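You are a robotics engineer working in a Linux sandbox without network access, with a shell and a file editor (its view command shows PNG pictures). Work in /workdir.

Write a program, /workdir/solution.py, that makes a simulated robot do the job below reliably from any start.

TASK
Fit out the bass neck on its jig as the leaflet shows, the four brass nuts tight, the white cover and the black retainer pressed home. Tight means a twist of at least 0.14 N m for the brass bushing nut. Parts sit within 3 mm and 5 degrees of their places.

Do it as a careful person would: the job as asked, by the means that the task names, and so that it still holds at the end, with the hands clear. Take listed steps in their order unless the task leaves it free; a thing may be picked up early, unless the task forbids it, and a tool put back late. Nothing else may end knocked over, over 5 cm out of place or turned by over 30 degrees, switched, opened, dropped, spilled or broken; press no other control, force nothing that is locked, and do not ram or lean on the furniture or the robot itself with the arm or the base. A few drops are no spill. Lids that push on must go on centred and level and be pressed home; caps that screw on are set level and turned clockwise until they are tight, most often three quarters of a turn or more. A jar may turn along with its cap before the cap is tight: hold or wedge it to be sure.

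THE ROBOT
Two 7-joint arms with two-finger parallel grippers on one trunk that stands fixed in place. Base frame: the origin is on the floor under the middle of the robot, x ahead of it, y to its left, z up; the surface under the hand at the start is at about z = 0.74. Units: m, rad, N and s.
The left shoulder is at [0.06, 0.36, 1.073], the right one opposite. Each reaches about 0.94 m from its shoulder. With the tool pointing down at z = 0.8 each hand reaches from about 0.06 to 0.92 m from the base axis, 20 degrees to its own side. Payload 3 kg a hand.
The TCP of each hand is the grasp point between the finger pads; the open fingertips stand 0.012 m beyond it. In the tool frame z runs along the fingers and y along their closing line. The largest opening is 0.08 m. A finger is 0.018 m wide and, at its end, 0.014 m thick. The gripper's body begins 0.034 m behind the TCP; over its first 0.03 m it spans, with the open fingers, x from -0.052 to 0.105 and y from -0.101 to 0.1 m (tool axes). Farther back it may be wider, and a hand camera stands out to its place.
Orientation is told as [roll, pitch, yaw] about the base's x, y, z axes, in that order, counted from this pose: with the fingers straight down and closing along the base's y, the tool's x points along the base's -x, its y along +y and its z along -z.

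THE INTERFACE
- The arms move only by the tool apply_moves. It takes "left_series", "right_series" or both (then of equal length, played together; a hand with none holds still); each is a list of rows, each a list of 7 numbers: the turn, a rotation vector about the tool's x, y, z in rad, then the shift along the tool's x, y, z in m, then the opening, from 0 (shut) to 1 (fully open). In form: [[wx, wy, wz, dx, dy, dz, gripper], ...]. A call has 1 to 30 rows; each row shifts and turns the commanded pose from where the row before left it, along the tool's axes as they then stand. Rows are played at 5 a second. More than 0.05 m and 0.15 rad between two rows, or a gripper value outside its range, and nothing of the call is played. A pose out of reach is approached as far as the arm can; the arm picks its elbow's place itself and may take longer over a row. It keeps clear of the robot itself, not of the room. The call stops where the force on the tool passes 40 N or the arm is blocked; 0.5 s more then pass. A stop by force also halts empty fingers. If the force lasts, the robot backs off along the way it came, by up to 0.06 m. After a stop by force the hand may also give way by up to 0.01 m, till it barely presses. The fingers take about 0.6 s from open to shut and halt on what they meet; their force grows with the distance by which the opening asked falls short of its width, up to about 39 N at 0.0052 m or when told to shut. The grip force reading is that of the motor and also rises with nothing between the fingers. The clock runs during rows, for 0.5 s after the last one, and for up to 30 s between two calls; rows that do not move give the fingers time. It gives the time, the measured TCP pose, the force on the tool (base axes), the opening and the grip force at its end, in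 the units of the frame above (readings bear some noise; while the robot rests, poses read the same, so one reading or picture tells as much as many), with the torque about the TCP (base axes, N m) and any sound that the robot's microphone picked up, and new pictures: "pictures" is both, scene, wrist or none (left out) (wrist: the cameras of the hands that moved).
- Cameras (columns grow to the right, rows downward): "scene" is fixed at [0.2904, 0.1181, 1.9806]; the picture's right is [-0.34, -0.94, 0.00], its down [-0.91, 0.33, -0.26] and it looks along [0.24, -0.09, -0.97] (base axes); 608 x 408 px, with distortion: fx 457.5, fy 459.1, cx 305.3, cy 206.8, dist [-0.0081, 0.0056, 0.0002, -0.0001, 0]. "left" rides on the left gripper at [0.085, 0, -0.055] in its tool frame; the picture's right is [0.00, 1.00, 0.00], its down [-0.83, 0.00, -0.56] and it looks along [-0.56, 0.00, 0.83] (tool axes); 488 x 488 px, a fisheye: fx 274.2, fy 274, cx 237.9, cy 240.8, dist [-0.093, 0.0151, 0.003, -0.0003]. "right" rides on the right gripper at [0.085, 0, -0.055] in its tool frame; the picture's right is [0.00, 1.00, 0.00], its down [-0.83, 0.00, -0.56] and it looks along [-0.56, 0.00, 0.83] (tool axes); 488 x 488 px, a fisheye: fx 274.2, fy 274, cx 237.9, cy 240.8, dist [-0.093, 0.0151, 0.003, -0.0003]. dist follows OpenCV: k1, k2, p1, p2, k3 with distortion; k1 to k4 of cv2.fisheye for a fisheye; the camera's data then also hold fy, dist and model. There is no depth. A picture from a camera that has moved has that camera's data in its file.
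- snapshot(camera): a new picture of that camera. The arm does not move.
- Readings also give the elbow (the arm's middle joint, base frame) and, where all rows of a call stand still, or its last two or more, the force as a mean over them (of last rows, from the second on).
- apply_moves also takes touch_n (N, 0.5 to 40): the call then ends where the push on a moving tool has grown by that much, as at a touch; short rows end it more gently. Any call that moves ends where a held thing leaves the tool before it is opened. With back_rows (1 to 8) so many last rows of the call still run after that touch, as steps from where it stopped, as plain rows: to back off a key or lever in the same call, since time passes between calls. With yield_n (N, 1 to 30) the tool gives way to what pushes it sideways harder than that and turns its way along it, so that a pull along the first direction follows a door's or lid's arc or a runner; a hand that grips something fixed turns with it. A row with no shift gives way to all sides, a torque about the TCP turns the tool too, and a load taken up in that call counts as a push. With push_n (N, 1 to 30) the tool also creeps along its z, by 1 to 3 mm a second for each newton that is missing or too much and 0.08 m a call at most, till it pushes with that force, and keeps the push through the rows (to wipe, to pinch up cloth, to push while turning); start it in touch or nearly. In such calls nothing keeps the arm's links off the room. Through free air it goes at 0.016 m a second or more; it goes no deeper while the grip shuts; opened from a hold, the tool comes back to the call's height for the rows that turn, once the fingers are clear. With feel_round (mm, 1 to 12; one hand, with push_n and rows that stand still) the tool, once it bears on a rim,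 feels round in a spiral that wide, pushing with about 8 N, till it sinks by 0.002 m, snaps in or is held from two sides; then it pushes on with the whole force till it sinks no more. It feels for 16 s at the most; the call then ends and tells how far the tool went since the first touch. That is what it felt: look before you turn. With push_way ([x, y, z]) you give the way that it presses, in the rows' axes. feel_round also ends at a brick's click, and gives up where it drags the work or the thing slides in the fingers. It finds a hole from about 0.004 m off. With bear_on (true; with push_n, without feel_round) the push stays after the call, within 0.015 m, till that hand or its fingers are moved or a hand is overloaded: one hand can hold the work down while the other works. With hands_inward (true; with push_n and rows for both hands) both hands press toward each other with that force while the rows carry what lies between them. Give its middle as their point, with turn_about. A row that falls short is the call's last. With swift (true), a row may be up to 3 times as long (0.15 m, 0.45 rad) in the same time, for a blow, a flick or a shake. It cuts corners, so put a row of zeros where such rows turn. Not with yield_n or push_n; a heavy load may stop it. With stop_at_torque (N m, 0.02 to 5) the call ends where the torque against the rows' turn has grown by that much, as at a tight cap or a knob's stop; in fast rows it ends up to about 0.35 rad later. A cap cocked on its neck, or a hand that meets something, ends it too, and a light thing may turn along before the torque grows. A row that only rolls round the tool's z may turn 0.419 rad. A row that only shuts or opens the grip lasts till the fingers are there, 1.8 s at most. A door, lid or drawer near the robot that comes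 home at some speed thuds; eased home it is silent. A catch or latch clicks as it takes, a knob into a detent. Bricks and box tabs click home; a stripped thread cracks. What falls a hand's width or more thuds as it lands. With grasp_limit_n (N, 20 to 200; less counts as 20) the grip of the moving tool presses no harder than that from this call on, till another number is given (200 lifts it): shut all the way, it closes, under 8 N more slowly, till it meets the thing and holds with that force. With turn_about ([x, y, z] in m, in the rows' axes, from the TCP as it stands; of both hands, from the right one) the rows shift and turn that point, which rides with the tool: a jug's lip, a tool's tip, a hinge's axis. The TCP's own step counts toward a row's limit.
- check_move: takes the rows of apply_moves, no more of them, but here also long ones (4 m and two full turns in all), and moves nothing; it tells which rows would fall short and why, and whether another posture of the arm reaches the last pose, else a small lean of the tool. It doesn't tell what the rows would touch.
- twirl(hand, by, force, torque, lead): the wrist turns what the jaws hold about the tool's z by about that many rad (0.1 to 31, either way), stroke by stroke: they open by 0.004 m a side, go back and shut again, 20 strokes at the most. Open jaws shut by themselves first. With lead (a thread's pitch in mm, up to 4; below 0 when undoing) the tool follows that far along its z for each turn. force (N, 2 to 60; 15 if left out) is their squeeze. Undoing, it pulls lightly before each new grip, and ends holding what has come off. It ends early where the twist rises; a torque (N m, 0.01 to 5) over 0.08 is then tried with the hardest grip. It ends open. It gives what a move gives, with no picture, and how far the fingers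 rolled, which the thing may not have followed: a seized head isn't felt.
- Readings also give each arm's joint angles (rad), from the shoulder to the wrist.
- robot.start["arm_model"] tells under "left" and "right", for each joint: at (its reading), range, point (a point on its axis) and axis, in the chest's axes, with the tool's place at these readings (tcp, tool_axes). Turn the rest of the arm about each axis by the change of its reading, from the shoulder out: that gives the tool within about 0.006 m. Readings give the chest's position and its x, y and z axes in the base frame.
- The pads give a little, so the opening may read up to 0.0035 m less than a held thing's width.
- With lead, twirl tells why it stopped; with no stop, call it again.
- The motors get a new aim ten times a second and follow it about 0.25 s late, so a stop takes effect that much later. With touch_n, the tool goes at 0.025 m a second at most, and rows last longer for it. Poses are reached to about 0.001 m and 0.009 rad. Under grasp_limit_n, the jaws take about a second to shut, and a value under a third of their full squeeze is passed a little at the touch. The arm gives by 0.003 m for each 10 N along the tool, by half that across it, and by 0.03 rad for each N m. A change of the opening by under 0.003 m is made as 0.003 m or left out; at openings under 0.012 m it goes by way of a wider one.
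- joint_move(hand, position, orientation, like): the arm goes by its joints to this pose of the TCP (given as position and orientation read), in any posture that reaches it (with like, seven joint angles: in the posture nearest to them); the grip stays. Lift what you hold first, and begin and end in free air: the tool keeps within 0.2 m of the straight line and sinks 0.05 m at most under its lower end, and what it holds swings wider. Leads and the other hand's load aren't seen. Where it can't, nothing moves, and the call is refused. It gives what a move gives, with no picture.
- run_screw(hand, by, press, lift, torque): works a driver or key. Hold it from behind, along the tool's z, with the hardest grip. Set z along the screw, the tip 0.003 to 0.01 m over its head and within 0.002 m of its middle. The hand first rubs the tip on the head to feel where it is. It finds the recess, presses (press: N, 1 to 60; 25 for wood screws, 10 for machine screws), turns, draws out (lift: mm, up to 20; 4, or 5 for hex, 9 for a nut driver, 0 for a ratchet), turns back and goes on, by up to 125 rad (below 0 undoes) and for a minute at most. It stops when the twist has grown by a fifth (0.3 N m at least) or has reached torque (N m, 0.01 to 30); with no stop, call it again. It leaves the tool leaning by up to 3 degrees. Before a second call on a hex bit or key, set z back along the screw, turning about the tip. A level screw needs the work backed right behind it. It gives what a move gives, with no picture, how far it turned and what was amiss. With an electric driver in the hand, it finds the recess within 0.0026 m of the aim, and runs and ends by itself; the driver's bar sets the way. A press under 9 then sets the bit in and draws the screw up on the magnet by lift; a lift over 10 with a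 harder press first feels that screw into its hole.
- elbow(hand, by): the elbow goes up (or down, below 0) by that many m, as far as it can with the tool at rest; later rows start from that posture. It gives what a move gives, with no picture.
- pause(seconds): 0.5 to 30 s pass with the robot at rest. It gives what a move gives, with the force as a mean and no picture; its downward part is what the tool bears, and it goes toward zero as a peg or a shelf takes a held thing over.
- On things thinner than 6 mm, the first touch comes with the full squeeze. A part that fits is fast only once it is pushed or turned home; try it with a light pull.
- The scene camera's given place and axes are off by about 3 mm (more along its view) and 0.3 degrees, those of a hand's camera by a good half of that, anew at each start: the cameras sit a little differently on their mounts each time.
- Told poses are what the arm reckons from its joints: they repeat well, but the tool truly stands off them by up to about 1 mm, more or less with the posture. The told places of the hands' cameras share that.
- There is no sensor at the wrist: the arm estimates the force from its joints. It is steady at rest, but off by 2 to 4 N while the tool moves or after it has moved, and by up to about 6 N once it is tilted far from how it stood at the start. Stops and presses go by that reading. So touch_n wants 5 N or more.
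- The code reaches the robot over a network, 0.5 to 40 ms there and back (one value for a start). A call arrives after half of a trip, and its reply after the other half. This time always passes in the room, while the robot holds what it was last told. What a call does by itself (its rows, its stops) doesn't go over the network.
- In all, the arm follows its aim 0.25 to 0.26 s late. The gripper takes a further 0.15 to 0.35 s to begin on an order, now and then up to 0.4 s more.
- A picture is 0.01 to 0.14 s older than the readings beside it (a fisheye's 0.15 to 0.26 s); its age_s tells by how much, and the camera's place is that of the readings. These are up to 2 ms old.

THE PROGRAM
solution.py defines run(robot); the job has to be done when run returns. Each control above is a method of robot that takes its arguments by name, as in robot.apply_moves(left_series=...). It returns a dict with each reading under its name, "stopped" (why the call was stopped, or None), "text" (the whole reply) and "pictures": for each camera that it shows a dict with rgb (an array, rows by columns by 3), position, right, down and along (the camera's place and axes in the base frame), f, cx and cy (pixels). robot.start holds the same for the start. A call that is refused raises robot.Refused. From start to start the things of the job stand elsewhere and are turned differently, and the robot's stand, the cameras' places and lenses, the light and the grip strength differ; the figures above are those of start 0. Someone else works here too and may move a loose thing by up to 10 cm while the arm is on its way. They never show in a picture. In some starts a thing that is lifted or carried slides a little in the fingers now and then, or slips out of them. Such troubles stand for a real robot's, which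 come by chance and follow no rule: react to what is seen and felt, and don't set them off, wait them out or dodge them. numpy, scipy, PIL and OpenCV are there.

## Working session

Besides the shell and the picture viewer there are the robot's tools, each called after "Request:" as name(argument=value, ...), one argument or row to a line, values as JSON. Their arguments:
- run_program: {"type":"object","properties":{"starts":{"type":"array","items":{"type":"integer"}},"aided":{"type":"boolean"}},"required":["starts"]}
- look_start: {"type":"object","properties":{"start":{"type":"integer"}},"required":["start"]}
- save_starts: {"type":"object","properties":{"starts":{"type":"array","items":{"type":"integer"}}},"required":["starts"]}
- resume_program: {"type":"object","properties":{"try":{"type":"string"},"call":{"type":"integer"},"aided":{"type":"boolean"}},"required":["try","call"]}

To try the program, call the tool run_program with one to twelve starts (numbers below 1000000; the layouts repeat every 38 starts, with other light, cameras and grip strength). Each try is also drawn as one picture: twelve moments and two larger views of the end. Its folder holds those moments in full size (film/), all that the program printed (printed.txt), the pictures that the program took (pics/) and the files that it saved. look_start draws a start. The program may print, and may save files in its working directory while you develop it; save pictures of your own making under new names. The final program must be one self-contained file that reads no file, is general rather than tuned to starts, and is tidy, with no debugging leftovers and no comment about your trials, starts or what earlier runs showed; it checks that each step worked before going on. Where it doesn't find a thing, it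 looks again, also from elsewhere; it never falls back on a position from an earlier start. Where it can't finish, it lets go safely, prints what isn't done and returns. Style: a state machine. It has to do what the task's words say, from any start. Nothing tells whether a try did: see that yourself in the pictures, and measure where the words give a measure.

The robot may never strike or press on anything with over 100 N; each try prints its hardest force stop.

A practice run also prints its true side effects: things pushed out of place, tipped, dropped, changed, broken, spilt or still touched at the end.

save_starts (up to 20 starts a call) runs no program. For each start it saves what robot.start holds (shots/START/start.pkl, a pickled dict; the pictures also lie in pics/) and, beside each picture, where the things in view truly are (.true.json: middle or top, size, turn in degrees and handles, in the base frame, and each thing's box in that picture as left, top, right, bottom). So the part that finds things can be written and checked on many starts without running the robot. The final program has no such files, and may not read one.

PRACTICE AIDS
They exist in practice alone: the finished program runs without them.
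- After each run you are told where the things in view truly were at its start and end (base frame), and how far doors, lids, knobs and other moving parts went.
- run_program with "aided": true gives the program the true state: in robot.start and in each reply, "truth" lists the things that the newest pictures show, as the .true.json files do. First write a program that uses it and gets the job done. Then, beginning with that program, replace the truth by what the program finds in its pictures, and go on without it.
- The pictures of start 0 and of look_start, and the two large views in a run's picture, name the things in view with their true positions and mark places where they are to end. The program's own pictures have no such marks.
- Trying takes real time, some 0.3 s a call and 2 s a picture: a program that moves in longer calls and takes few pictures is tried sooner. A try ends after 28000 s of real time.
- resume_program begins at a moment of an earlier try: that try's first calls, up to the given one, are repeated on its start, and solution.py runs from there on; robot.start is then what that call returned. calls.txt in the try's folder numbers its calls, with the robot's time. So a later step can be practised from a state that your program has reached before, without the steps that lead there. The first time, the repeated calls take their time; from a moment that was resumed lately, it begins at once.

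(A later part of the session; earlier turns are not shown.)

```bash
cd /workdir && wc -l src/*.py dev/*.py && cat dev/build.sh && cat dev/trace.py
```

```text
   181 src/a_geometry.py
    44 src/b_models.py
   195 src/c_camera.py
   196 src/d_hand.py
   176 src/e_scene.py
   246 src/f_finder.py
   208 src/g_planner.py
   270 src/h_bench.py
   610 src/i_skills.py
   150 src/j_job.py
    15 dev/c1.py
    12 dev/c2.py
    13 dev/c3.py
    13 dev/c4.py
     8 dev/c5.py
    18 dev/c6.py
     6 dev/c7.py
     7 dev/c8.py
    29 dev/crop.py
    10 dev/d.py
    18 dev/e1.py
    47 dev/e2.py
    21 dev/e3.py
    67 dev/harness.py
    84 dev/lib.py
    12 dev/m1.py
    13 dev/m2.py
    49 dev/m3.py
    13 dev/m4.py
    27 dev/m5.py
    22 dev/m6.py
    12 dev/m7.py
    12 dev/m8.py
    13 dev/m9.py
    76 dev/metro.py
    10 dev/mont.py
    17 dev/names.py
    47 dev/p1.py
    33 dev/p2.py
    14 dev/r1.py
     9 dev/r2.py
    15 dev/r3.py
    11 dev/r4.py
    22 dev/r5.py
    24 dev/r6.py
    22 dev/r7.py
    15 dev/t1.py
    13 dev/t2.py
    22 dev/t3.py
    19 dev/t4.py
    24 dev/t5.py
    12 dev/t6.py
    13 dev/tr.py
    90 dev/trace.py
    16 dev/v.py
    84 dev/x0.py
     9 dev/x1.py
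    21 dev/x2.py
    32 dev/x3.py
    25 dev/x4.py
    30 dev/x5.py
    57 dev/x6.py
    31 dev/x7.py
    66 dev/xlib.py
  3696 total
#!/bin/bash
# build.sh [dev files...] -> solution.py
cd /workdir; cat src/*.py > solution.py
if [ $# -gt 0 ]; then cat dev/harness.py >> solution.py; for f in "$@"; do cat dev/$f >> solution.py; done; fi
python3 -m py_compile solution.py && wc -l solution.py


# ================= dev trace =================
_FITS=[]
_fit=fit
def fit(shape,guess,pictures,*a,**k):
    r=_fit(shape,guess,pictures,*a,**k); _FITS.append((shape,guess,r)); return r
def _now(): return f"[{_ROBOT.n} t={_ROBOT.t:.0f}]"
def _lean(T): return round(math.degrees(math.acos(np.clip(-T[2,2],-1,1))))
def _wrap(cls,name,after):
    f=getattr(cls,name)
    def g(self,*a,**k):
        _FITS.clear()
        try: r=f(self,*a,**k)
        except Trouble as e:
            try: after(self,a,e)
            except Exception: pass
            raise
        try: after(self,a,r)
        except Exception: traceback.print_exc()
        return r
    setattr(cls,name,g)
def _f(i=-1,only=None):
    F=[x for x in _FITS if only is None or x[0] is only]
    if not F: return '-'
    s,g,r=F[i] if i is not None else max(F,key=lambda x:x[2].support); return f"{mmdeg(step_between(g,r.place))} s={r.support:.2f} n={r.count}"
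def _tr(part):
    if not _ROBOT.truth: return ''
    t=min(_ROBOT.truth,key=lambda t:np.linalg.norm(np.array(t['centre'])-part.middle)+(t['name'][:2]!={'wa':'he','ne':'ba','re':'ro','co':'tr'}.get(part.kind.name[:2],part.kind.name[:2])))
    return f" TRUE {t['centre']} {t['yaw']} {t['tilt']}"
_wrap(Handler,'make_sure_of',lambda s,a,r:print(_now(),' sure',a[0].kind.name,_f()))
_wrap(Handler,'grasp',lambda s,a,r:print(_now(),' grasp w',a[0].width,'want',round(a[2].width,4),'miss',None if isinstance(r,Trouble) else ((r.held@a[2].tool)[:3,3]*1e3).round(2).tolist()))
def _inhand(s,a,r):
    i=[k for k,x in enumerate(_FITS) if x[2].place is s.held][0]; H=_FITS[0][1]; K=s.part.kind
    print(_now(),' inhand',((middle_of(K,s.held)-middle_of(K,H))*1e3).round(1).tolist(),np.degrees(step_between(H,s.held)[3:]).round(1).tolist(),f"s={_FITS[i][2].support:.2f}/{_FITS[0][2].support:.2f} n={_FITS[i][2].count}",'SLID' if i>=len(_FITS)//18 else '',s.hand.width)
_wrap(Load,'correct',_inhand)
_wrap(Scout,'anchor',lambda s,a,r:_FITS and print(_now(),' anchor',_f()))
_wrap(Fitter,'insert',lambda s,a,r:print(_now(),' insert',r,'off',mmdeg(step_between(a[1],s.load.hand.pose@s.load.held))))
def _seen(s,a,r):
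    K=a[0].kind; b=max(_FITS,key=lambda x:x[2].support)[2]; pl=r.place if r else b.place; T=inverse(s.bench.place_of(a[0]))@pl
    V=best_pictures(a[1],pl[:3,3],s.bench.terrain(a[0].part),3); t=tones_on(K,pl,V) if V else np.zeros((0,3))
    print(_now(),' seen_in',K.name,f'{len(V)}/{len(a[1])}',bool(r),f's={b.support:.2f} n={b.count}','tones',np.median(t,0).astype(float).round(2).tolist() if len(t) else None,'off',((middle_of(K,T)-K.shape.middle)*1e3).round(1).tolist(),_tr(r) if r else '')
_wrap(Scout,'seen_in',_seen)
_wrap(Hand,'unwind',lambda s,a,r:print(_now(),' UNWIND',s.side,s.read('joint angles')))
_wrap(Fitter,'sight_neck',lambda s,a,r:print(_now(),' neck',_f(None),'to goal',mmdeg(step_between(s.bench.place_of(s.bench.seats[4]),s.bench.neck.place))))
_wrap(Fitter,'seat_neck',lambda s,a,r:print(_now(),' neck end',_f(None),'to goal',mmdeg(step_between(s.bench.place_of(s.bench.seats[4]),s.bench.neck.place))))
_wrap(Scout,'examine',lambda s,a,r:print(_now(),' examine',a[0].kind.name,fmt(a[0].place),'->',[fmt(p.place) for p in s.bench.loose[-1:] if p.kind is a[0].kind and np.linalg.norm(p.middle-a[0].middle)<.03]))
_wrap(Scout,'search_near',lambda s,a,r:print(_now(),' search_near',a[0].round(3),'missing',{k.name:n for k,n in s.bench.missing().items()}))
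_find_parts=find_parts
def find_parts(*a):
    t=time.process_time(); r=_find_parts(*a); print(_now(),f' found in {time.process_time()-t:.0f}s',[(x.kind.name[:4],(middle_of(x.kind,x.place)*1e3).round().tolist(),round(x.score,2),round(math.degrees(tilt_of(x.place)))) for x in r]); return r
_push=Hand.push_down
def _push_down(self,force,rows,**k):
    a=self.pose; _push(self,force,rows,**k)
    print(_now(),' push',force,k,'went',((self.pose-a)[:3,3]*1e3).round(2).tolist(),'z',round(self.pose[2,3]*1e3,1),'F',self.read('force'),[l[:90] for l in self.rig.reading['text'].split('\n') if l.startswith(('heard','stopped'))])
Hand.push_down=_push_down
_stroke=Fitter.stroke
def _stroke2(hand,end,height):
    w,j,n=hand.width,hand.read('joint angles')[6],_ROBOT.n; r=_stroke(hand,end,height)
    print(_now(),f"  stroke h={height*1e3:.1f} z={hand.pose[2,3]*1e3:.1f} w {w}->{hand.width} j {j}->{hand.read('joint angles')[6]} calls {_ROBOT.n-n} T={hand.read('torque')[2]} F={hand.read('force')}",r); return r
Fitter.stroke=staticmethod(_stroke2)
_make=Job.make
def _make2(self,m):
    if isinstance(m,Drag): print(_now(),f"DRAG {m.part.kind.name} {m.hand.side} {m.cost:.1f} lean {_lean(m.tool)} by {(m.shift*1e3).round()}")
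    elif m: print(_now(),f"MOVE {m.part.kind.name} {(m.part.middle*1e3).round().tolist()} {'seat' if m.seat else 'spot'} {m.pick.hand.side}>{m.put.hand.side} cost {m.cost:.1f} lean {_lean(m.pick.place@m.pick.grip.tool)},{_lean(m.put.place@m.put.grip.tool)} w{m.pick.grip.width*1e3:.0f} p{m.pick.grip.penalty:.1f}")
    return _make(self,m)
Job.make=_make2
class _Tee:
    def __init__(s,o): s.o=o
    def write(s,t):
        with open('trace.txt','a') as f: f.write(t)
    def flush(s): pass
STOP_AT=None; CAP=4200
def run(robot):
    global _ROBOT
    out=sys.stdout; sys.stdout=_Tee(out); t0=time.time()
    _ROBOT=robot=Proxy(robot); job=None
    try:
        job=(find_state(robot) if robot.start.get('t',0)>1 else None) or Job(robot)
        if robot.start.get('t',0)>1: job.fitter.rig.reading=robot.start
        last=job.state
        while job.state not in (State.DONE,State.STUCK) and job.state.name!=STOP_AT and time.time()-t0<CAP:
            job.step()
            if job.state is not last or job.state is State.NUTS:
                checkpoint(job,job.fitter.rig,job.state.name); print(_now(),'STATE',job.state.name,f'real {time.time()-t0:.0f}'); last=job.state
        if job.state in (State.DONE,State.STUCK): job.finish()
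        else: checkpoint(job,job.fitter.rig,'CAP')
    except Exception: traceback.print_exc(file=sys.stdout); print('CRASH',traceback.format_exc()[-600:],file=out)
    finally: sys.stdout=out
    print(job and job.state.name, job and {k.name:v for k,v in job.troubles.items() if v}, _now(), f'real {time.time()-t0:.0f}')
```

```bash
cd /workdir && cat src/j_job.py
```

```text
# ---------------------------------------------------------------- the job

State = enum.IntEnum("State", "SURVEY CLEAR MACHINE_HEADS NECK WASHERS NUTS BONE_NUT RETAINER COVER INSPECT RECOVER DONE STUCK")
KIND_OF = {State.MACHINE_HEADS: HEADS, State.NECK: NECKS, State.WASHERS: WASHERS, State.NUTS: NUTS,
           State.BONE_NUT: BONES, State.RETAINER: RETAINERS, State.COVER: COVERS}
MOST_ROUNDS, MOST_TROUBLES = 40, 10


class Job:
    """The leaflet's steps as a state machine. A round in a state does one thing and names the next state."""

    def __init__(self, robot):
        self.robot, self.fitter = robot, Fitter(Rig(robot))
        self.state = self.interrupted = State.SURVEY
        self.rounds, self.troubles = collections.Counter(), collections.Counter()

    @property
    def bench(self):
        return self.fitter.bench

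    @property
    def planner(self):
        return Planner(self.fitter.rig.hands, self.bench, self.fitter.failed)

    def step(self):
        state = self.state
        handlers = {State.SURVEY: self.survey, State.CLEAR: self.clear, State.INSPECT: self.inspect, State.RECOVER: self.recover}
        if state is not State.RECOVER:
            self.interrupted = state
        self.rounds[self.interrupted] += 1
        try:
            self.state = handlers.get(state, self.fit_next)()
        except (Trouble, self.robot.Refused) as trouble:
            print(f"{state.name}: {trouble}")
            self.troubles[self.interrupted] += 1
            self.state = State.SURVEY if state is State.SURVEY else State.RECOVER
        if self.rounds[self.interrupted] > MOST_ROUNDS or self.troubles[self.interrupted] > MOST_TROUBLES:
            self.state = State.STUCK

    def survey(self):
        self.fitter.survey(self.troubles[State.SURVEY] % 3)
        return State.CLEAR

    def clear(self):
        """Moves out of the way what the machine heads and the neck would hem in."""
        missing = self.bench.missing()
        if missing:
            self.fitter.search_for(next(iter(missing)))
            return State.CLEAR
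        move = self.rounds[State.CLEAR] < 12 and self.planner.clearing_move()
        if not move:
            return State.MACHINE_HEADS
        self.make(move)
        return State.CLEAR

    def fit_next(self):
        """Fastens a seated part of this state's kind, or brings the next one on, or goes on to the next state."""
        kind, fitter = KIND_OF[self.state], self.fitter
        slack_seats = [seat for seat in self.bench.seats if seat.kind is kind and seat.part and not seat.fastened]
        parts = [self.bench.neck] if kind is NECKS else self.bench.lying(kind)
        if self.bench.is_done(kind):
            if kind in (HEADS, WASHERS, NUTS):
                fitter.review([kind], -45 if kind is NUTS else 0)
            return State(self.state + 1)
        if kind in FASTENED and slack_seats:
            (fitter.tighten if kind is NUTS else fitter.press_home)(slack_seats[0])
        elif not parts:
            fitter.search_for(kind)
        else:
            seat = self.bench.open_seats(kind)[0]
            parts = [part for part in parts if gap(part.place, self.bench.place_of(seat))[0] < 30 * MM] or parts
            fitter.doubt = parts[0].middle
            self.make(self.planner.next_move(parts, seat))
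        return self.state

    def make(self, move):
        fitter = self.fitter
        if not move:
            raise Trouble("no grip serves for the part as it lies")
        if isinstance(move, Drag):
            fitter.drag(move)
        elif move.part.kind is NECKS:
            fitter.seat_neck(move.seat, move.pick)
        else:
            fitter.pick_up(move.part, move.pick)
            if move.put.hand is not move.pick.hand:
                fitter.pass_on(move.put.hand, move.put.grip)
            if move.seat:
                fitter.seat_load(move.seat, move.put.place)
            else:
                fitter.set_down(move.put.place)

    def inspect(self):
        self.fitter.review((NUTS, BONES, RETAINERS, COVERS), -45)
        return State.DONE

    def recover(self):
        """Frees the hands, looks anew at the place of the trouble, and goes back to the first step that is not done."""
        fitter = self.fitter
        self.free_hands()
        if self.interrupted is State.NECK:
            fitter.search_for_neck()
        elif fitter.doubt is not None:
            fitter.search_near(fitter.doubt)
            self.bench.note_failure(fitter.doubt)
        if self.interrupted > State.NECK:
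            fitter.review([], -45)
        return min([self.interrupted] + self.undone())

    def undone(self):
        return [state for state, kind in KIND_OF.items() if not (self.bench and self.bench.is_done(kind))]

    def free_hands(self):
        """Sets down what is held, or strikes off what has slipped out, and lifts the hands off the work."""
        fitter = self.fitter
        if fitter.load and fitter.load.is_there():
            fitter.rid_of_load()
        elif fitter.load:
            load, fitter.load = fitter.load, None
            if load.part is not self.bench.neck:
                load.part.place = load.hand.pose @ load.held
                fitter.doubt = load.part.middle
                self.bench.strike_off(load.part)
        for hand in fitter.rig.hands:
            if hand.aim[2, 3] < 0.9:
                hand.go(shifted(hand.aim, UP * 40 * MM), 0.08)

    def finish(self):
        """Takes the hands clear and tells what is not done."""
        fitter = self.fitter
        try:
            self.free_hands()
            for hand in fitter.rig.hands if self.bench else ():
                fitter.park(hand)
        except (Trouble, self.robot.Refused) as trouble:
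            print(f"Clearing the hands: {trouble}")
        if self.state is State.DONE:
            print("The neck is fitted out.")
        else:
            steps = [state.name.lower().replace("_", " ") for state in self.undone()]
            print("Not done:", ", ".join(steps) or "the last inspection")


def run(robot):
    job = Job(robot)
    while job.state not in (State.DONE, State.STUCK):
        job.step()
    job.finish()
```

```bash
cd /workdir && sed -n 1,330p src/i_skills.py
```

```text
# ---------------------------------------------------------------- looking about

# The heights (mm) above their final places at which parts may stand in their seats.
HEIGHTS = {WASHERS: (0, 2), NUTS: (0, 3, 6), RETAINERS: (0, 2), COVERS: (0.5, 2)}


def calibration_views(hand, spot):
    views = ((0, 0.3, 0.17), (-1.57, 0.2, 0.15), (-2.6, 0, 0.17), (1.2, 0.2, 0.15), (0, -0.1, 0.15))
    return [camera_on(spot, distance, yaw * hand.sign, pitch) for yaw, pitch, distance in views]


def survey_views(spot):
    views = ((-0.1, 0.05, 0), (-0.1, -0.15, 0), (-0.1, -0.35, 0), (0.12, -0.35, 1.6), (0.12, -0.17, 2.6), (0.1, 0.03, 2.6))
    return [camera_on(np.r_[spot[:2] + [x, y], TABLE], 0.26, yaw, 0.35) for x, y, yaw in views]


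class Scout:
    """Moves the hands about above the bench and keeps what is known of it up to date.

    doubt is the spot to look at if the step in hand fails.
    """

    def __init__(self, rig):
        self.rig, self.bench, self.doubt = rig, None, None

    def travel(self, hand, target, room=None, load=NO_LOAD):
        """Takes the hand and the points of its load over everything to the target. A cramped arm starts afresh."""
        room, speed = room or Room(self.bench.terrain()), 0.15 if len(load) else 0.24
        arrived = hand.follow(room.route(hand, target, load), speed)
        if not arrived and not self.rig.reading["stopped"] and (np.abs(load) < 0.1).all():
            hand.follow(room.route(hand, hand.parking, load), speed)
            if hand.pose[2, 3] > 0.95:
                hand.unwind()
                arrived = hand.follow(room.route(hand, target, load), speed)
        if not arrived:
            raise Trouble(f"the {hand.side} hand did not get to where it should")

    def park(self, hand, room=None):
        if not hand.is_parked:
            self.travel(hand, hand.parking, room)

    def use(self, hand):
        """Gets the other hand out of this one's way."""
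        self.park(self.rig.other(hand))
        return hand

    def pictures_from(self, hand, tools, room):
        """Pictures from these poses, each drawn in toward the robot as far as reach and room demand."""
        pictures, hand.opening = [], 0.08
        for tool in tools:
            nearer = np.array([hand.drawn_in(tool, by) for by in np.arange(0, 0.3, 0.005)])
            good = (hand.spare_reach(nearer) > 20 * MM) & (room.in_free_air(nearer, 0.08) > 0)
            if good.any():
                self.travel(hand, nearer[good.argmax()], room)
                pictures.append(hand.look())
        return pictures

    def look_at(self, spot, distance, count):
        """Pictures of the spot from so many sides, by the hand that gets there best."""
        room = Room(self.bench.terrain())
        views = {hand: room.viewpoints(hand, spot, distance, count) for hand in self.rig.hands}
        hand = min(views, key=lambda hand: views[hand][0] + count * hand.is_parked)
        return self.pictures_from(self.use(hand), views[hand][1], room)

    def overview(self, attempt):
        """A picture of each hand from high above, at each attempt from somewhere else."""
        self.rig.go({hand: pose([0.5, 0.125 + 0.275 * hand.sign + 0.03 * attempt, 1.1], pointing(0, 0.15 - 0.1 * attempt))
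                     for hand in self.rig.hands})
        return [hand.look() for hand in self.rig.hands]

    def survey(self, attempt):
        """Finds the jig, sets both cameras right by its plate, and finds everything else."""
        overview = self.overview(attempt)
        rough = spot_plate(overview[:1])
        if rough is None:
            raise Trouble("the jig is not in sight")
        self.bench = bench = Bench(rough, find_leaflet(overview, rough))
        room, plates = Room(bench.terrain()), []
        for hand in (self.rig.left, self.rig.right):
            pictures = self.pictures_from(self.use(hand), calibration_views(hand, rough[:3, 3]), room)
            found = calibrate(pictures, rough)
            if found is None:
                raise Trouble("the jig's plate does not show clearly")
            bench.jig, hand.mount = found
            plates.append(bench.jig[:3, 3])
        if np.linalg.norm(plates[1] - plates[0]) > 3.5 * MM:
            raise Trouble("the two cameras disagree about the jig's place")
        self.rig.left.offset += plates[1] - plates[0]
        overview[0].place = overview[0].told @ hand.mount
        wide = overview[:1] + self.pictures_from(hand, survey_views(bench.jig[:3, 3]), room)
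        pictures += wide[1:]
        bench.leaflet, bench.corner = find_leaflet(wide, bench.jig), find_table_corner(wide, bench.jig)
        bench.board, neck = find_board(pictures, bench.jig), find_neck(overview[:1] + pictures)
        if bench.board is None or neck is None:
            raise Trouble("the neck or the parts board is not in sight")
        bench.neck = Part(NECKS, neck)
        self.find_missing(pictures, Plan(bench.corner + 8 * MM, bench.jig[:2, 3] + [0.33, 0.25], 1.5 * MM))

    def examine(self, part, pictures):
        """Books the loose part anew from close up, or strikes it off; the new pictures join the others."""
        close = self.look_at(part.middle, 0.15, 2 + (part.kind is BONES))
        self.bench.strike_off(part)
        terrain = self.bench.terrain()
        seen = identify(part.kind, part.middle, close + best_pictures(pictures, part.middle, terrain, 1), terrain)
        pictures += close
        if seen.score > LIKELY:
            self.bench.enter(Part(part.kind, seen.place))

    def find_missing(self, pictures, plan):
        """Books the missing parts that the pictures show; doubtful or leaning ones get a closer look."""
        for _ in range(3):
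            terrain = self.bench.terrain()
            for part in self.bench.passed_over:
                terrain.add(part.kind.shape, part.place)
            found = find_parts(self.bench.missing(), plan, pictures, terrain, self.bench.last_seen)
            parts = [Part(seen.kind, seen.place) for seen in found]
            self.bench.loose += parts
            expected = self.bench.missing()
            for seen, part in zip(found, parts):
                if seen.score < SURE or seen.kind is BONES or not is_level(seen.place):
                    self.examine(part, pictures)
            if self.bench.missing() == expected:
                break

    def seen_in(self, seat, pictures, guesses=()):
        """The part that the pictures show lying as it should in the seat, or None."""
        kind, place, terrain = seat.kind, self.bench.place_of(seat), self.bench.terrain(seat.part)
        views = best_pictures(pictures, place[:3, 3], terrain, 3)
        guesses = [*guesses] + [shifted(place, UP * height * MM) @ likeness for height in HEIGHTS.get(kind, (0,))
                                for likeness in likenesses(kind)[:4 if kind is NUTS else 1]]
        loose = slack(1.2, 0.5 * len(views), 1.5, 4 * (kind.period > 10))
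        fits = [fit(kind.shape, guess, views, loose, (4, 3, 2, 1.5), terrain) for guess in guesses]
        askew = [pose(place[:3, 3] + UP * 2.5 * MM, lean @ place[:3, :3]) for lean in LEANS[:8] if kind is HEADS]
        fits += [fit(kind.shape, guess, views, slack(2, 1.5, 6, 4), (5, 3, 2, 2, 1.5), terrain) for guess in askew]
        fits.sort(key=lambda one: -one.support)
        for seen in fits:
            part, least = Part(kind, seen.place), max(0.46 if kind is HEADS else 0.4, fits[0].support - 0.06)
            if seen.support > least and self.bench.sits_in(part, seat) and tones_fit(kind, seen.place, views):
                return part
        return None

    def confirm(self, seat, pictures, guesses=()):
        """Makes sure that a part lies in the seat, from these pictures or else from new ones."""
        self.doubt = self.bench.place_of(seat)[:3, 3]
        seat.part = self.seen_in(seat, pictures, guesses) or self.seen_in(seat, self.look_at(self.doubt, 0.15, 2), guesses)
        if not seat.part:
            seat.fastened, self.bench.last_seen[seat.kind] = False, [middle_of(seat.kind, self.bench.place_of(seat))]
            raise Trouble(f"the {seat.kind.name} does not lie in its seat as it should")

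    def anchor(self, pictures):
        """Corrects the place of the neck on the jig, if it is there, from pictures taken from several sides."""
        neck = self.bench.neck
        if self.bench.is_done(NECKS):
            place = best_fit(HEAD, [neck.place], pictures, slack(2, 0.3, 0.2, 0.5), 0.4)
            neck.place = neck.place if place is None else place

    def review(self, kinds, along=0):
        """Looks the headstock's place over from three sides, so many mm along it, and the seats of these kinds."""
        pictures = self.look_at(apply(self.bench.jig, [along * MM, 0, HEAD_TOP - PLATE_TOP]), 0.16, 3)
        self.anchor(pictures)
        for seat in self.bench.seats:
            if seat.kind in kinds:
                self.confirm(seat, pictures, [seat.part.place])

    def search_near(self, spot):
        """Takes stock round the spot: of the parts that should lie there, the seat that is due and the missing parts."""
        bench, middle = self.bench, np.r_[np.maximum(spot[:2], self.bench.corner + 60 * MM), TABLE + 20 * MM]
        pictures = self.look_at(middle, 0.22, 3)
        for part in [part for part in bench.loose if np.abs(part.middle - middle)[:2].max() < 0.15]:
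            terrain = bench.terrain(part)
            views = best_pictures(pictures, part.middle, terrain, 3)
            if views:
                seen = refine(part.kind, part.place, views, terrain, is_level(part.place))
                if seen.score < LIKELY or gap(seen.place, part.place)[0] > 2.5 * MM:
                    bench.strike_off(part)
                elif np.linalg.norm((part.middle - spot)[:2]) < 5 * MM:
                    self.examine(part, pictures)
        due = next((seat for seat in bench.seats if not seat.part), None)
        if due and due.kind in bench.missing() and np.linalg.norm((bench.place_of(due)[:3, 3] - middle)[:2]) < 0.1:
            due.part = self.seen_in(due, pictures)
        self.find_missing(pictures, bench.around(middle, 0.16))

    def search_for(self, kind):
        """Looks where such a part was last seen and then over the whole table, patch by patch, till one turns up."""
        bench, lacking = self.bench, self.bench.missing()[kind]
        patches = [bench.jig[:3, 3] + [x, y, 0] for y in (-0.15, -0.38, 0.08, 0.3, 0.52) for x in (-0.13, 0.1)]
        for last in bench.last_seen.get(kind, []):
            patches = [last] + sorted(patches, key=lambda spot: np.linalg.norm(spot - last))
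        for spot in patches:
            self.search_near(spot)
            if bench.missing().get(kind, 0) < lacking:
                return
        bench.failures, bench.passed_over = [], []
        raise Trouble(f"a {kind.name} is nowhere to be seen")

    def search_for_neck(self):
        neck = self.bench.neck
        place = find_neck(self.look_at(neck.place[:3, 3], 0.25, 2))
        place = find_neck(self.overview(0)) if place is None else place
        if place is None:
            raise Trouble("the neck is not in sight")
        neck.place = place
        place = best_fit(HEAD, [place], self.look_at(place[:3, 3], 0.16, 2), slack(4, 4, 2, 2), 0.35)
        neck.place = neck.place if place is None else place


# ---------------------------------------------------------------- handling parts

HOVER, LANDING, NUT_FLATS = 42 * MM, 11 * MM, 19 * MM


def backed_off(tool, by):
    return tool @ pose([0, 0, -by])


# How a part may have moved in the fingers: not at all, across them, along them, or swinging. For each the shifts along the
# tool's x and z (mm) and the turns about its y (degrees) to try, and how far a fit may then go in these three.
SLIPS = [([(0, 0, 0)], (0.6, 0.3, 1)),
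         ([(x, 0, 0) for x in (-6, -4, -2, 2, 4, 6)], (1.5, 0.3, 1)),
         ([(0, z, 0) for z in (-3, 2, 4, 7, 10)], (0.5, 1.5, 1)),
         ([(0, 0, angle) for angle in (-30, -18, -7, 7, 18, 30)], (0.6, 0.6, 6))]


class Load:
    """A part in a hand; held is its pose in the tool's frame, width its width there, origin where it was picked up."""

    def __init__(self, hand, part, held, width):
        self.hand, self.part, self.held, self.width = hand, part, held, width
        self.squeezed, self.origin = hand.width, part.place

    @property
    def grip(self):
        return Grip(inverse(self.held), self.width, 0, True)

    def is_there(self):
        return self.hand.width > max(self.squeezed - 3.5 * MM, 0.5 * self.squeezed)

    def tool_for(self, place, above=0.0):
        return shifted(place, UP * above) @ inverse(self.held)

    def correct(self, picture):
        """Corrects the pose in the hand from a picture of that hand. The fewer edges show, the clearer a slip has to be."""
        kind, view = self.part.kind, [picture.from_tool()]
        points = apply(self.held, kind.shape.points)
        pinched = (np.abs(points[:, 0]) < 9 * MM) & (np.abs(points[:, 2] - 2 * MM) < 10 * MM)
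        pivot = points[pinched].sum(0) / max(pinched.sum(), 1)
        yaws, found = (0, -0.12, 0.12, -0.25, 0.25) if kind.period > 10 else (0,), []
        for steps, (across, along, swing) in SLIPS:
            loose = np.r_[np.array([across, 0.3, along]) * MM, np.radians([0.7, swing, 2 * (kind.period > 10)])]
            for (x, z, angle), yaw in itertools.product(steps, yaws):
                shift = np.array([x, 0, z]) * MM
                guess = pose(pivot + shift, turn([0, math.radians(angle), 0])) @ pose(-pivot) @ self.held @ pose(yaw=yaw)
                found.append((fit(kind.shape, guess, view, loose, (3, 2, 1.5, 1.5), pivot=pivot + shift), x == z == angle == 0))
        expected = max(found[0][0].count, 15)
        scores = [seen.support * min(seen.count / expected, 1) + still * (0.03 + 3 / expected) for seen, still in found]
        self.held = found[np.argmax(scores)][0].place


class Handler(Scout):
    """Picks parts up, passes them on, drags them and sets them down. failed holds the tool's poses that did not serve."""

    def __init__(self, rig):
        super().__init__(rig)
        self.load, self.failed = None, []

    @contextlib.contextmanager
    def trying(self, tool):
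        try:
            yield
        except Trouble:
            self.failed.append(tool)
            raise

    def check_hold(self):
        if not self.load.is_there():
            raise Trouble(f"the {self.load.part.kind.name} has slipped out of the fingers")

    def carry(self, target):
        load = self.load
        try:
            self.travel(load.hand, target, Room(self.bench.terrain(load.part)), apply(load.held, load.part.kind.shape.points[::3]))
        finally:
            self.check_hold()

    def hover_over(self, hand, part, relative):
        """Brings the hand over a pose that is given in the part's frame."""
        self.doubt = part.middle
        with self.trying(part.place @ relative):
            self.travel(hand, shifted(backed_off(part.place @ relative, 15 * MM), UP * 30 * MM))

    def make_sure_of(self, part, picture):
        """Corrects the place of a part that should lie under the hand."""
        loose = slack(2, 0.1, 0, 4 * (part.kind.period > 10)) if is_level(part.place) else slack(1, 0.5, 2, 3)
        seen = fit(part.kind.shape, part.place, [picture], loose, (6, 4, 3, 2, 1.5), self.bench.terrain(part))
        if seen.count > 15 and (seen.support < 0.3 or gap(seen.place, part.place)[0] > 4 * MM):
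            raise Trouble(f"the {part.kind.name} is not where it was")
        part.place = seen.place

    def grasp(self, hand, part, grip):
        """Shuts the fingers on the part that lies between them; a nut may turn its flats to them."""
        miss = (inverse(hand.pose) @ part.place @ grip.tool)[:3, 3] * [1, 0, 1]
        hand.set_opening(0)
        least = NUT_FLATS if part.kind is NUTS else grip.width
        if not least - 3.4 * MM < hand.width < grip.width + 1.5 * MM:
            hand.set_opening(opening_for(grip.width))
            raise Trouble(f"the fingers did not shut on the {part.kind.name} as they should")
        return Load(hand, part, pose(miss) @ inverse(grip.tool), grip.width)

    def lift(self, hand, part, grip):
        """Lowers the open fingers round the part, takes hold of it and lifts it a little."""
        tool = part.place @ grip.tool
        grazing = Room(self.bench.terrain(part)).headroom(1, tool[None], skin(finger_boxes(grip.width), 1))[0] < 0.7 * MM
        with self.trying(tool):
            arrived = hand.go(backed_off(tool, 15 * MM), 0.1)
            if not arrived or hand.ease_to(shifted(tool, -UP * 1.2 * MM * grazing)) > (1.5 + grazing) * MM:
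                raise Trouble(f"the fingers were stopped short of the {part.kind.name}")
            self.load = self.grasp(hand, part, grip)
            hand.go(shifted(hand.aim, UP * 15 * MM), 0.04)
            self.check_hold()

    def pick_up(self, part, pick):
        hand = self.use(pick.hand)
        hand.opening = opening_for(pick.grip.width)
        self.hover_over(hand, part, pick.grip.tool)
        self.make_sure_of(part, hand.look())
        self.lift(hand, part, pick.grip)

    def let_go(self):
```

```bash
cd /workdir && sed -n 330,610p src/i_skills.py
```

```text
    def let_go(self):
        """Opens the fingers and takes them away."""
        load, self.load = self.load, None
        hand = load.hand
        load.part.place = hand.pose @ load.held
        self.doubt = load.part.middle
        hand.set_opening(opening_for(load.width))
        hand.follow([backed_off(hand.aim, 15 * MM), shifted(backed_off(hand.aim, 15 * MM), UP * 30 * MM)], 0.1)

    def set_down(self, place):
        """Sets the load down on the bench and looks how it has come to lie."""
        load, hand = self.load, self.load.hand
        self.carry(load.tool_for(place, HOVER))
        load.correct(hand.look())
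        hand.go(load.tool_for(place, 8 * MM), 0.08)
        hand.ease_to(load.tool_for(place, -0.5 * MM), 6)
        self.let_go()
        self.examine(load.part, [hand.look()])

    def drag(self, drag):
        """Presses lightly on the part with the shut fingers, draws it along, and looks how it has come to lie."""
        hand, part, relative = self.use(drag.hand), drag.part, inverse(drag.part.place) @ drag.tool
        hand.opening = 0
        self.hover_over(hand, part, relative)
        self.make_sure_of(part, hand.look())
        hand.go(shifted(part.place @ relative, UP * 8 * MM), 0.1)
        hand.ease_to(shifted(part.place @ relative, -UP * 2 * MM), 5)
        start = hand.pose
        hand.push_down(5, hand.rows(start, shifted(start, drag.shift), math.ceil(np.linalg.norm(drag.shift) / (6 * MM))))
        part.place = shifted(part.place, (hand.pose - start)[:3, 3] * [1, 1, 0])
        hand.go(shifted(hand.aim, UP * HOVER), 0.1)
        self.examine(part, [hand.look()])

    def pass_on(self, taker, grip):
        """Passes the load to the other hand, which takes it in that grip."""
        load, giver, part = self.load, self.load.hand, self.load.part
        ahead = pose([max(self.bench.corner[0] - 0.32, 0), 0, 0])
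        waiting = {hand: ahead @ pose([0.44, 0.25 * hand.sign, 1], pointing()) for hand in (giver, taker)}
        given, taken = ahead @ MEETING[giver.side] @ load.held, ahead @ MEETING[taker.side] @ inverse(grip.tool)
        place = nudged(given, step_between(given, taken) / 2)
        spare = Room(self.bench.terrain(part)).in_free_air([load.tool_for(place), backed_off(place @ grip.tool, 0.12)], 0.05)
        place = shifted(place, UP * max(20 * MM - spare.min(), 0))
        taker.opening = opening_for(grip.width)
        self.carry(waiting[giver])
        self.travel(taker, waiting[taker])
        try:
            if not giver.go(load.tool_for(place), 0.15):
                raise Trouble(f"the {giver.side} hand did not get to the meeting place")
            load.correct(giver.look())
            place = giver.pose @ load.held
            if not taker.follow([backed_off(place @ grip.tool, by) for by in (0.12, 0.04)]):
                raise Trouble(f"the {taker.side} hand did not get to the meeting place")
            self.check_hold()
            part.place = fit(part.kind.shape, place, [taker.look()], slack(1.2, 1.2, 1.5, 1.5), (6, 4, 3, 2, 1.5)).place
            taker.go(backed_off(part.place @ grip.tool, 12 * MM), 0.08)
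            if taker.ease_to(part.place @ grip.tool) > 1.5 * MM:
                raise Trouble(f"the fingers were stopped short of the {part.kind.name}")
            self.load = self.grasp(taker, part, grip)
            giver.set_opening(opening_for(load.width + 3 * MM))
        finally:
            holder = self.load.hand
            for hand in (self.rig.other(holder), holder):
                if hand.aim[2, 2] > -0.9:
                    hand.follow([backed_off(hand.aim, 0.08), waiting[hand]], 0.15)
            self.park(self.rig.other(holder))
        self.check_hold()

    def rid_of_load(self):
        """Sets the load down wherever that can be done in the grip that the hand has."""
        load, hand, part = self.load, self.load.hand, self.load.part
        hand.go(shifted(hand.aim, UP * 25 * MM), 0.05)
        room = Room(self.bench.terrain(part))
        for lean, up in itertools.product((0, 0.3, 0.6, 0.9), part.kind.rests):
            places = [load.origin] if part.kind is NECKS else self.bench.resting_places(part, up, lean)
            puts = holds(hand, [load.grip], [shifted(place, UP * (3 + 10 * lean) * MM) for place in places], room)
            if puts:
                self.carry(load.tool_for(puts[0].place, HOVER))
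                break
        hand.ease_to(shifted(hand.aim, -UP * 0.15), 6)
        self.let_go()
        if part.kind is not NECKS:
            self.examine(part, [hand.look()])


# ---------------------------------------------------------------- seating and fastening

THREAD, SIXTH = 1 * MM, math.pi / 3
HAND_SPACE = Shape([(disc(300), 0, 150)], cell=10, spacing=500)


class Fitter(Handler):
    """Puts parts into their seats and fastens them."""

    def hover_at_seat(self, seat, goal):
        """Brings the load over its goal and looks how it is held; gives the goal, or another if that now serves better."""
        load, hand = self.load, self.load.hand
        self.carry(load.tool_for(goal, HOVER))
        load.correct(hand.look())
        room = Room(self.bench.terrain(load.part))
        if np.isinf(room.crowding(load.tool_for(goal, 3 * MM)[None], load.width)[0]):
            puts = holds(hand, [load.grip], [shifted(one, UP * 3 * MM) for one in self.bench.goals(seat)], room)
            if not puts:
                raise Trouble(f"the {seat.kind.name} lies badly in the fingers")
            goal = shifted(puts[0].place, -UP * 3 * MM)
            self.carry(load.tool_for(goal, HOVER))
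        return goal

    def insert(self, seat, goal, attempt):
        """One try at taking the load down to its goal in the seat; tells whether it went in."""
        load, hand, how = self.load, self.load.hand, SEATING[seat.kind]
        goal = nudged(goal, np.r_[0, 0, 0, UP * (0, 0, 0.025, -0.025)[attempt]])

        def still_to_go():
            return middle_of(seat.kind, hand.pose @ load.held)[2] - middle_of(seat.kind, goal)[2]

        if not hand.land(load.tool_for(goal, LANDING - how.release * MM), 0.3 * MM):
            return False
        hand.ease_to(shifted(hand.aim, -UP * (still_to_go() + 1.2 * MM)))
        if still_to_go() > 2 * MM and how.feel:
            hand.push_down(how.force, [hand.row()] * 3, feel_round=how.feel + attempt // 2)
        self.check_hold()
        return still_to_go() < 2.5 * MM

    def seat_load(self, seat, goal):
        """Takes the load to its goal in the seat and leaves it there."""
        load, hand = self.load, self.load.hand
        for attempt in range(4):
            goal = self.hover_at_seat(seat, goal)
            if self.insert(seat, goal, attempt):
                break
            hand.go(shifted(hand.aim, UP * 20 * MM), 0.05)
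        else:
            raise Trouble(f"the {seat.kind.name} does not go into its seat")
        self.let_go()
        self.bench.strike_off(load.part)
        self.confirm(seat, [hand.look()], [load.part.place])

    def watch_neck(self, spotter):
        """Brings the spotter's camera to where it sees the headstock, clear of the other hand; gives the room for it."""
        terrain = self.bench.terrain()
        terrain.add(HAND_SPACE, pose(self.rig.other(spotter).pose[:3, 3]))
        room, spotter.opening = Room(terrain), 0.08
        self.travel(spotter, room.viewpoints(spotter, self.bench.neck.place[:3, 3], 0.16, 1)[1][0], room)
        return room

    def sight_neck(self, spotter, guesses):
        """Corrects the neck's place from a new picture."""
        place = best_fit(HEAD, guesses, [spotter.look()], slack(3, 3, 1, 0.7), 0.4)
        if place is None:
            raise Trouble("the neck is not where it should be")
        self.bench.neck.place = place
        if self.load:
            self.load.held = inverse(self.load.hand.pose) @ place

    def seat_neck(self, seat, pick):
        """One hand lays the neck over the posts while the other's camera guides it."""
        bench, neck, hand, spotter = self.bench, self.bench.neck, pick.hand, self.rig.other(pick.hand)
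        hand.opening = opening_for(pick.grip.width)
        self.hover_over(self.use(hand), neck, pick.grip.tool)
        room = self.watch_neck(spotter)
        self.sight_neck(spotter, [neck.place])
        self.park(spotter, room)
        self.lift(hand, neck, pick.grip)
        posts = [one.part.place[:3, 3] - bench.place_of(one)[:3, 3] for one in bench.seats if one.kind is HEADS]
        load, goal = self.load, shifted(bench.place_of(seat), np.mean(posts, 0) * [1, 1, 0])
        self.carry(load.tool_for(goal, 55 * MM))
        neck.place = hand.pose @ load.held
        room = self.watch_neck(spotter)
        self.sight_neck(spotter, [shifted(neck.place, UP * height * MM) for height in (0, -10, 10)])
        for attempt in range(5):
            aside = np.r_[disc(1.6, sides=4)[attempt - 1] * MM * (attempt > 0), 0]
            for above in (46, 28, 26)[2 * (attempt > 0):]:
                hand.go(load.tool_for(shifted(goal, aside), above * MM), 0.05)
                self.sight_neck(spotter, [hand.pose @ load.held])
            hand.go(load.tool_for(shifted(goal, aside), 25 * MM), 0.05)
            hand.go(shifted(hand.aim, -UP * 13 * MM), 0.02)
            self.sight_neck(spotter, [shifted(hand.pose @ load.held, UP * height * MM) for height in (0, 10)])
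            if neck.place[2, 3] < goal[2, 3] + 17 * MM:
                break
        else:
            raise Trouble("the neck does not slip over the posts")
        hand.go(shifted(hand.aim, -UP * (neck.place - goal)[2, 3]), 0.02)
        self.let_go()
        self.park(hand)
        views = [spotter.look()] + self.look_at(goal[:3, 3], 0.16, 2)
        place = best_fit(HEAD, [goal, neck.place], views, slack(2, 2, 1, 0.5), 0.4)
        if place is None or gap(place, goal)[0] > 3 * MM or gap(place, goal)[1] > 0.05:
            raise Trouble("the neck does not lie flat on the machine heads")
        neck.place, seat.part = place, neck

    def upright_at(self, place, yaws, width):
        """The hand and the pose, fingers down and turned by one of the yaws, that serve best at that place."""
        grips = [Grip(pose(axes=pointing(yaw)), width, 0, True) for yaw in yaws]
        room = Room(self.bench.terrain())
        found = [hold._replace(cost=hold.cost + 0.5 * hand.is_parked) for hand in self.rig.hands for hold in holds(hand, grips, [place], room)]
        if not found:
            raise Trouble("neither hand gets there from straight above")
        best = min(found, key=lambda hold: hold.cost)
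        return self.use(best.hand), place @ best.grip.tool

    def press_home(self, seat):
        """Presses on the seated part with the shut fingers, harder if it does not snap in, and makes sure that it is down."""
        self.doubt, home = seat.part.middle, self.bench.place_of(seat) @ pose([0, 0, seat.kind.shape.corners[:, 2].max() + 12 * MM])
        hand, tool = self.upright_at(shifted(home, UP * 6 * MM), (math.pi / 2, -math.pi / 2), 0)
        hand.opening = 0
        self.travel(hand, shifted(tool, UP * 10 * MM))
        if hand.ease_to(shifted(tool, -UP * 7 * MM)) < 6 * MM:
            for force in (22, 28):
                hand.push_down(force, [hand.row()] * 8)
                if snapped := "snap" in self.rig.reading["text"]:
                    break
            seat.fastened = (hand.pose - home)[2, 3] < (2.5 if snapped else 1.5) * MM
        hand.go(shifted(hand.aim, UP * HOVER), 0.1)
        self.confirm(seat, [hand.look()])
        if not seat.fastened:
            raise Trouble(f"the {seat.kind.name} is not home")

    def tighten(self, seat):
        """Screws the nut down and makes sure of it. One that has not caught the thread is booked as loose again."""
        self.doubt = seat.part.middle
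        hand, tight = self.run_down(seat.part, middle_of(NUTS, self.bench.place_of(seat)))
        pictures = [hand.look()] + self.look_at(self.doubt, 0.15, 2)
        self.anchor(pictures)
        self.confirm(seat, pictures)
        height = seat.part.middle[2] - middle_of(NUTS, self.bench.place_of(seat))[2]
        seat.fastened = tight and height < 2.5 * MM
        if not tight and height > 4.5 * MM:
            self.bench.loose.append(seat.part)
            seat.part = None
        elif not seat.fastened:
            raise Trouble("a nut is not down tight")

    def run_down(self, nut, final):
        """Turns the nut stroke by stroke till it forces the fingers apart; tells by which hand, and whether it did."""
        over = np.r_[(nut.middle + final)[:2] / 2, nut.middle[2] + 17.5 * MM]
        flats = math.atan2(nut.place[1, 0], nut.place[0, 0])
        hand, tool = self.upright_at(pose(over, yaw=flats), (np.arange(6) + 1.5) * SIXTH, NUT_FLATS)
        hand.opening = 27 * MM
        self.travel(hand, shifted(tool, UP * 25 * MM))
        if not hand.land(tool, 0.4 * MM) or hand.ease_to(shifted(tool, -UP * 8 * MM)) > 2 * MM:
            raise Trouble("the fingers were stopped short of the nut")
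        low, high = self.rig.robot.start["arm_model"][hand.side]["range"][6] + np.array([0.05, -0.05])
        tight, turns = False, 0.0
        while not tight and turns < 9:
            height = max(nut.middle[2] - final[2] - THREAD * turns, 0)
            upright = pose(np.r_[over[:2], final[2] + 9.5 * MM + height], pointing(yaw_of(hand.pose[:3, :3] @ FINGERS_DOWN)))
            if gap(hand.pose, upright)[0] > 0.7 * MM:
                hand.go(upright, 0.02)
            hand.roll(-((hand.last_joint - low) // SIXTH) * SIXTH, 0.41)
            hand.set_opening(0, grasp_limit_n=27)
            start, gripped = hand.last_joint, 16 * MM < hand.width < 23 * MM
            tight = gripped and self.stroke(hand, high, height)
            turns += max(hand.last_joint - start, SIXTH) / (2 * math.pi)
            hand.set_opening(27 * MM)
            if not gripped:
                break
        hand.go(shifted(hand.aim, UP * HOVER), 0.1, grasp_limit_n=200)
        hand.roll((low + high) / 2 - hand.last_joint, 0.41)
        return hand, tight

    @staticmethod
    def stroke(hand, end, height):
        """Turns the held nut till the last joint is near the end, following the thread down; tells whether the nut is tight.

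        Where the twist rises, small steps show whether the nut's corners part the fingers, which takes some 0.25 N m.
        """
        narrowest, probes = hand.width, 0
        step, torque = (0.41, 0.22) if height > 2 * MM else (0.2, 0.17)
        for _ in range(40):
            angle = end - hand.last_joint
            if angle < 0.5 and not probes or angle < 0.1:
                break
            if probes:
                hand.roll(0.08, 0.04)
                probes -= 1
            elif not hand.roll(angle, step, THREAD * angle / (2 * math.pi) * (height > 0), stop_at_torque=torque):
                probes = 7
            if narrowest < NUT_FLATS + 0.3 * MM and hand.width > narrowest + 0.6 * MM:
                return True
            narrowest = min(narrowest, hand.width)
        return False
```

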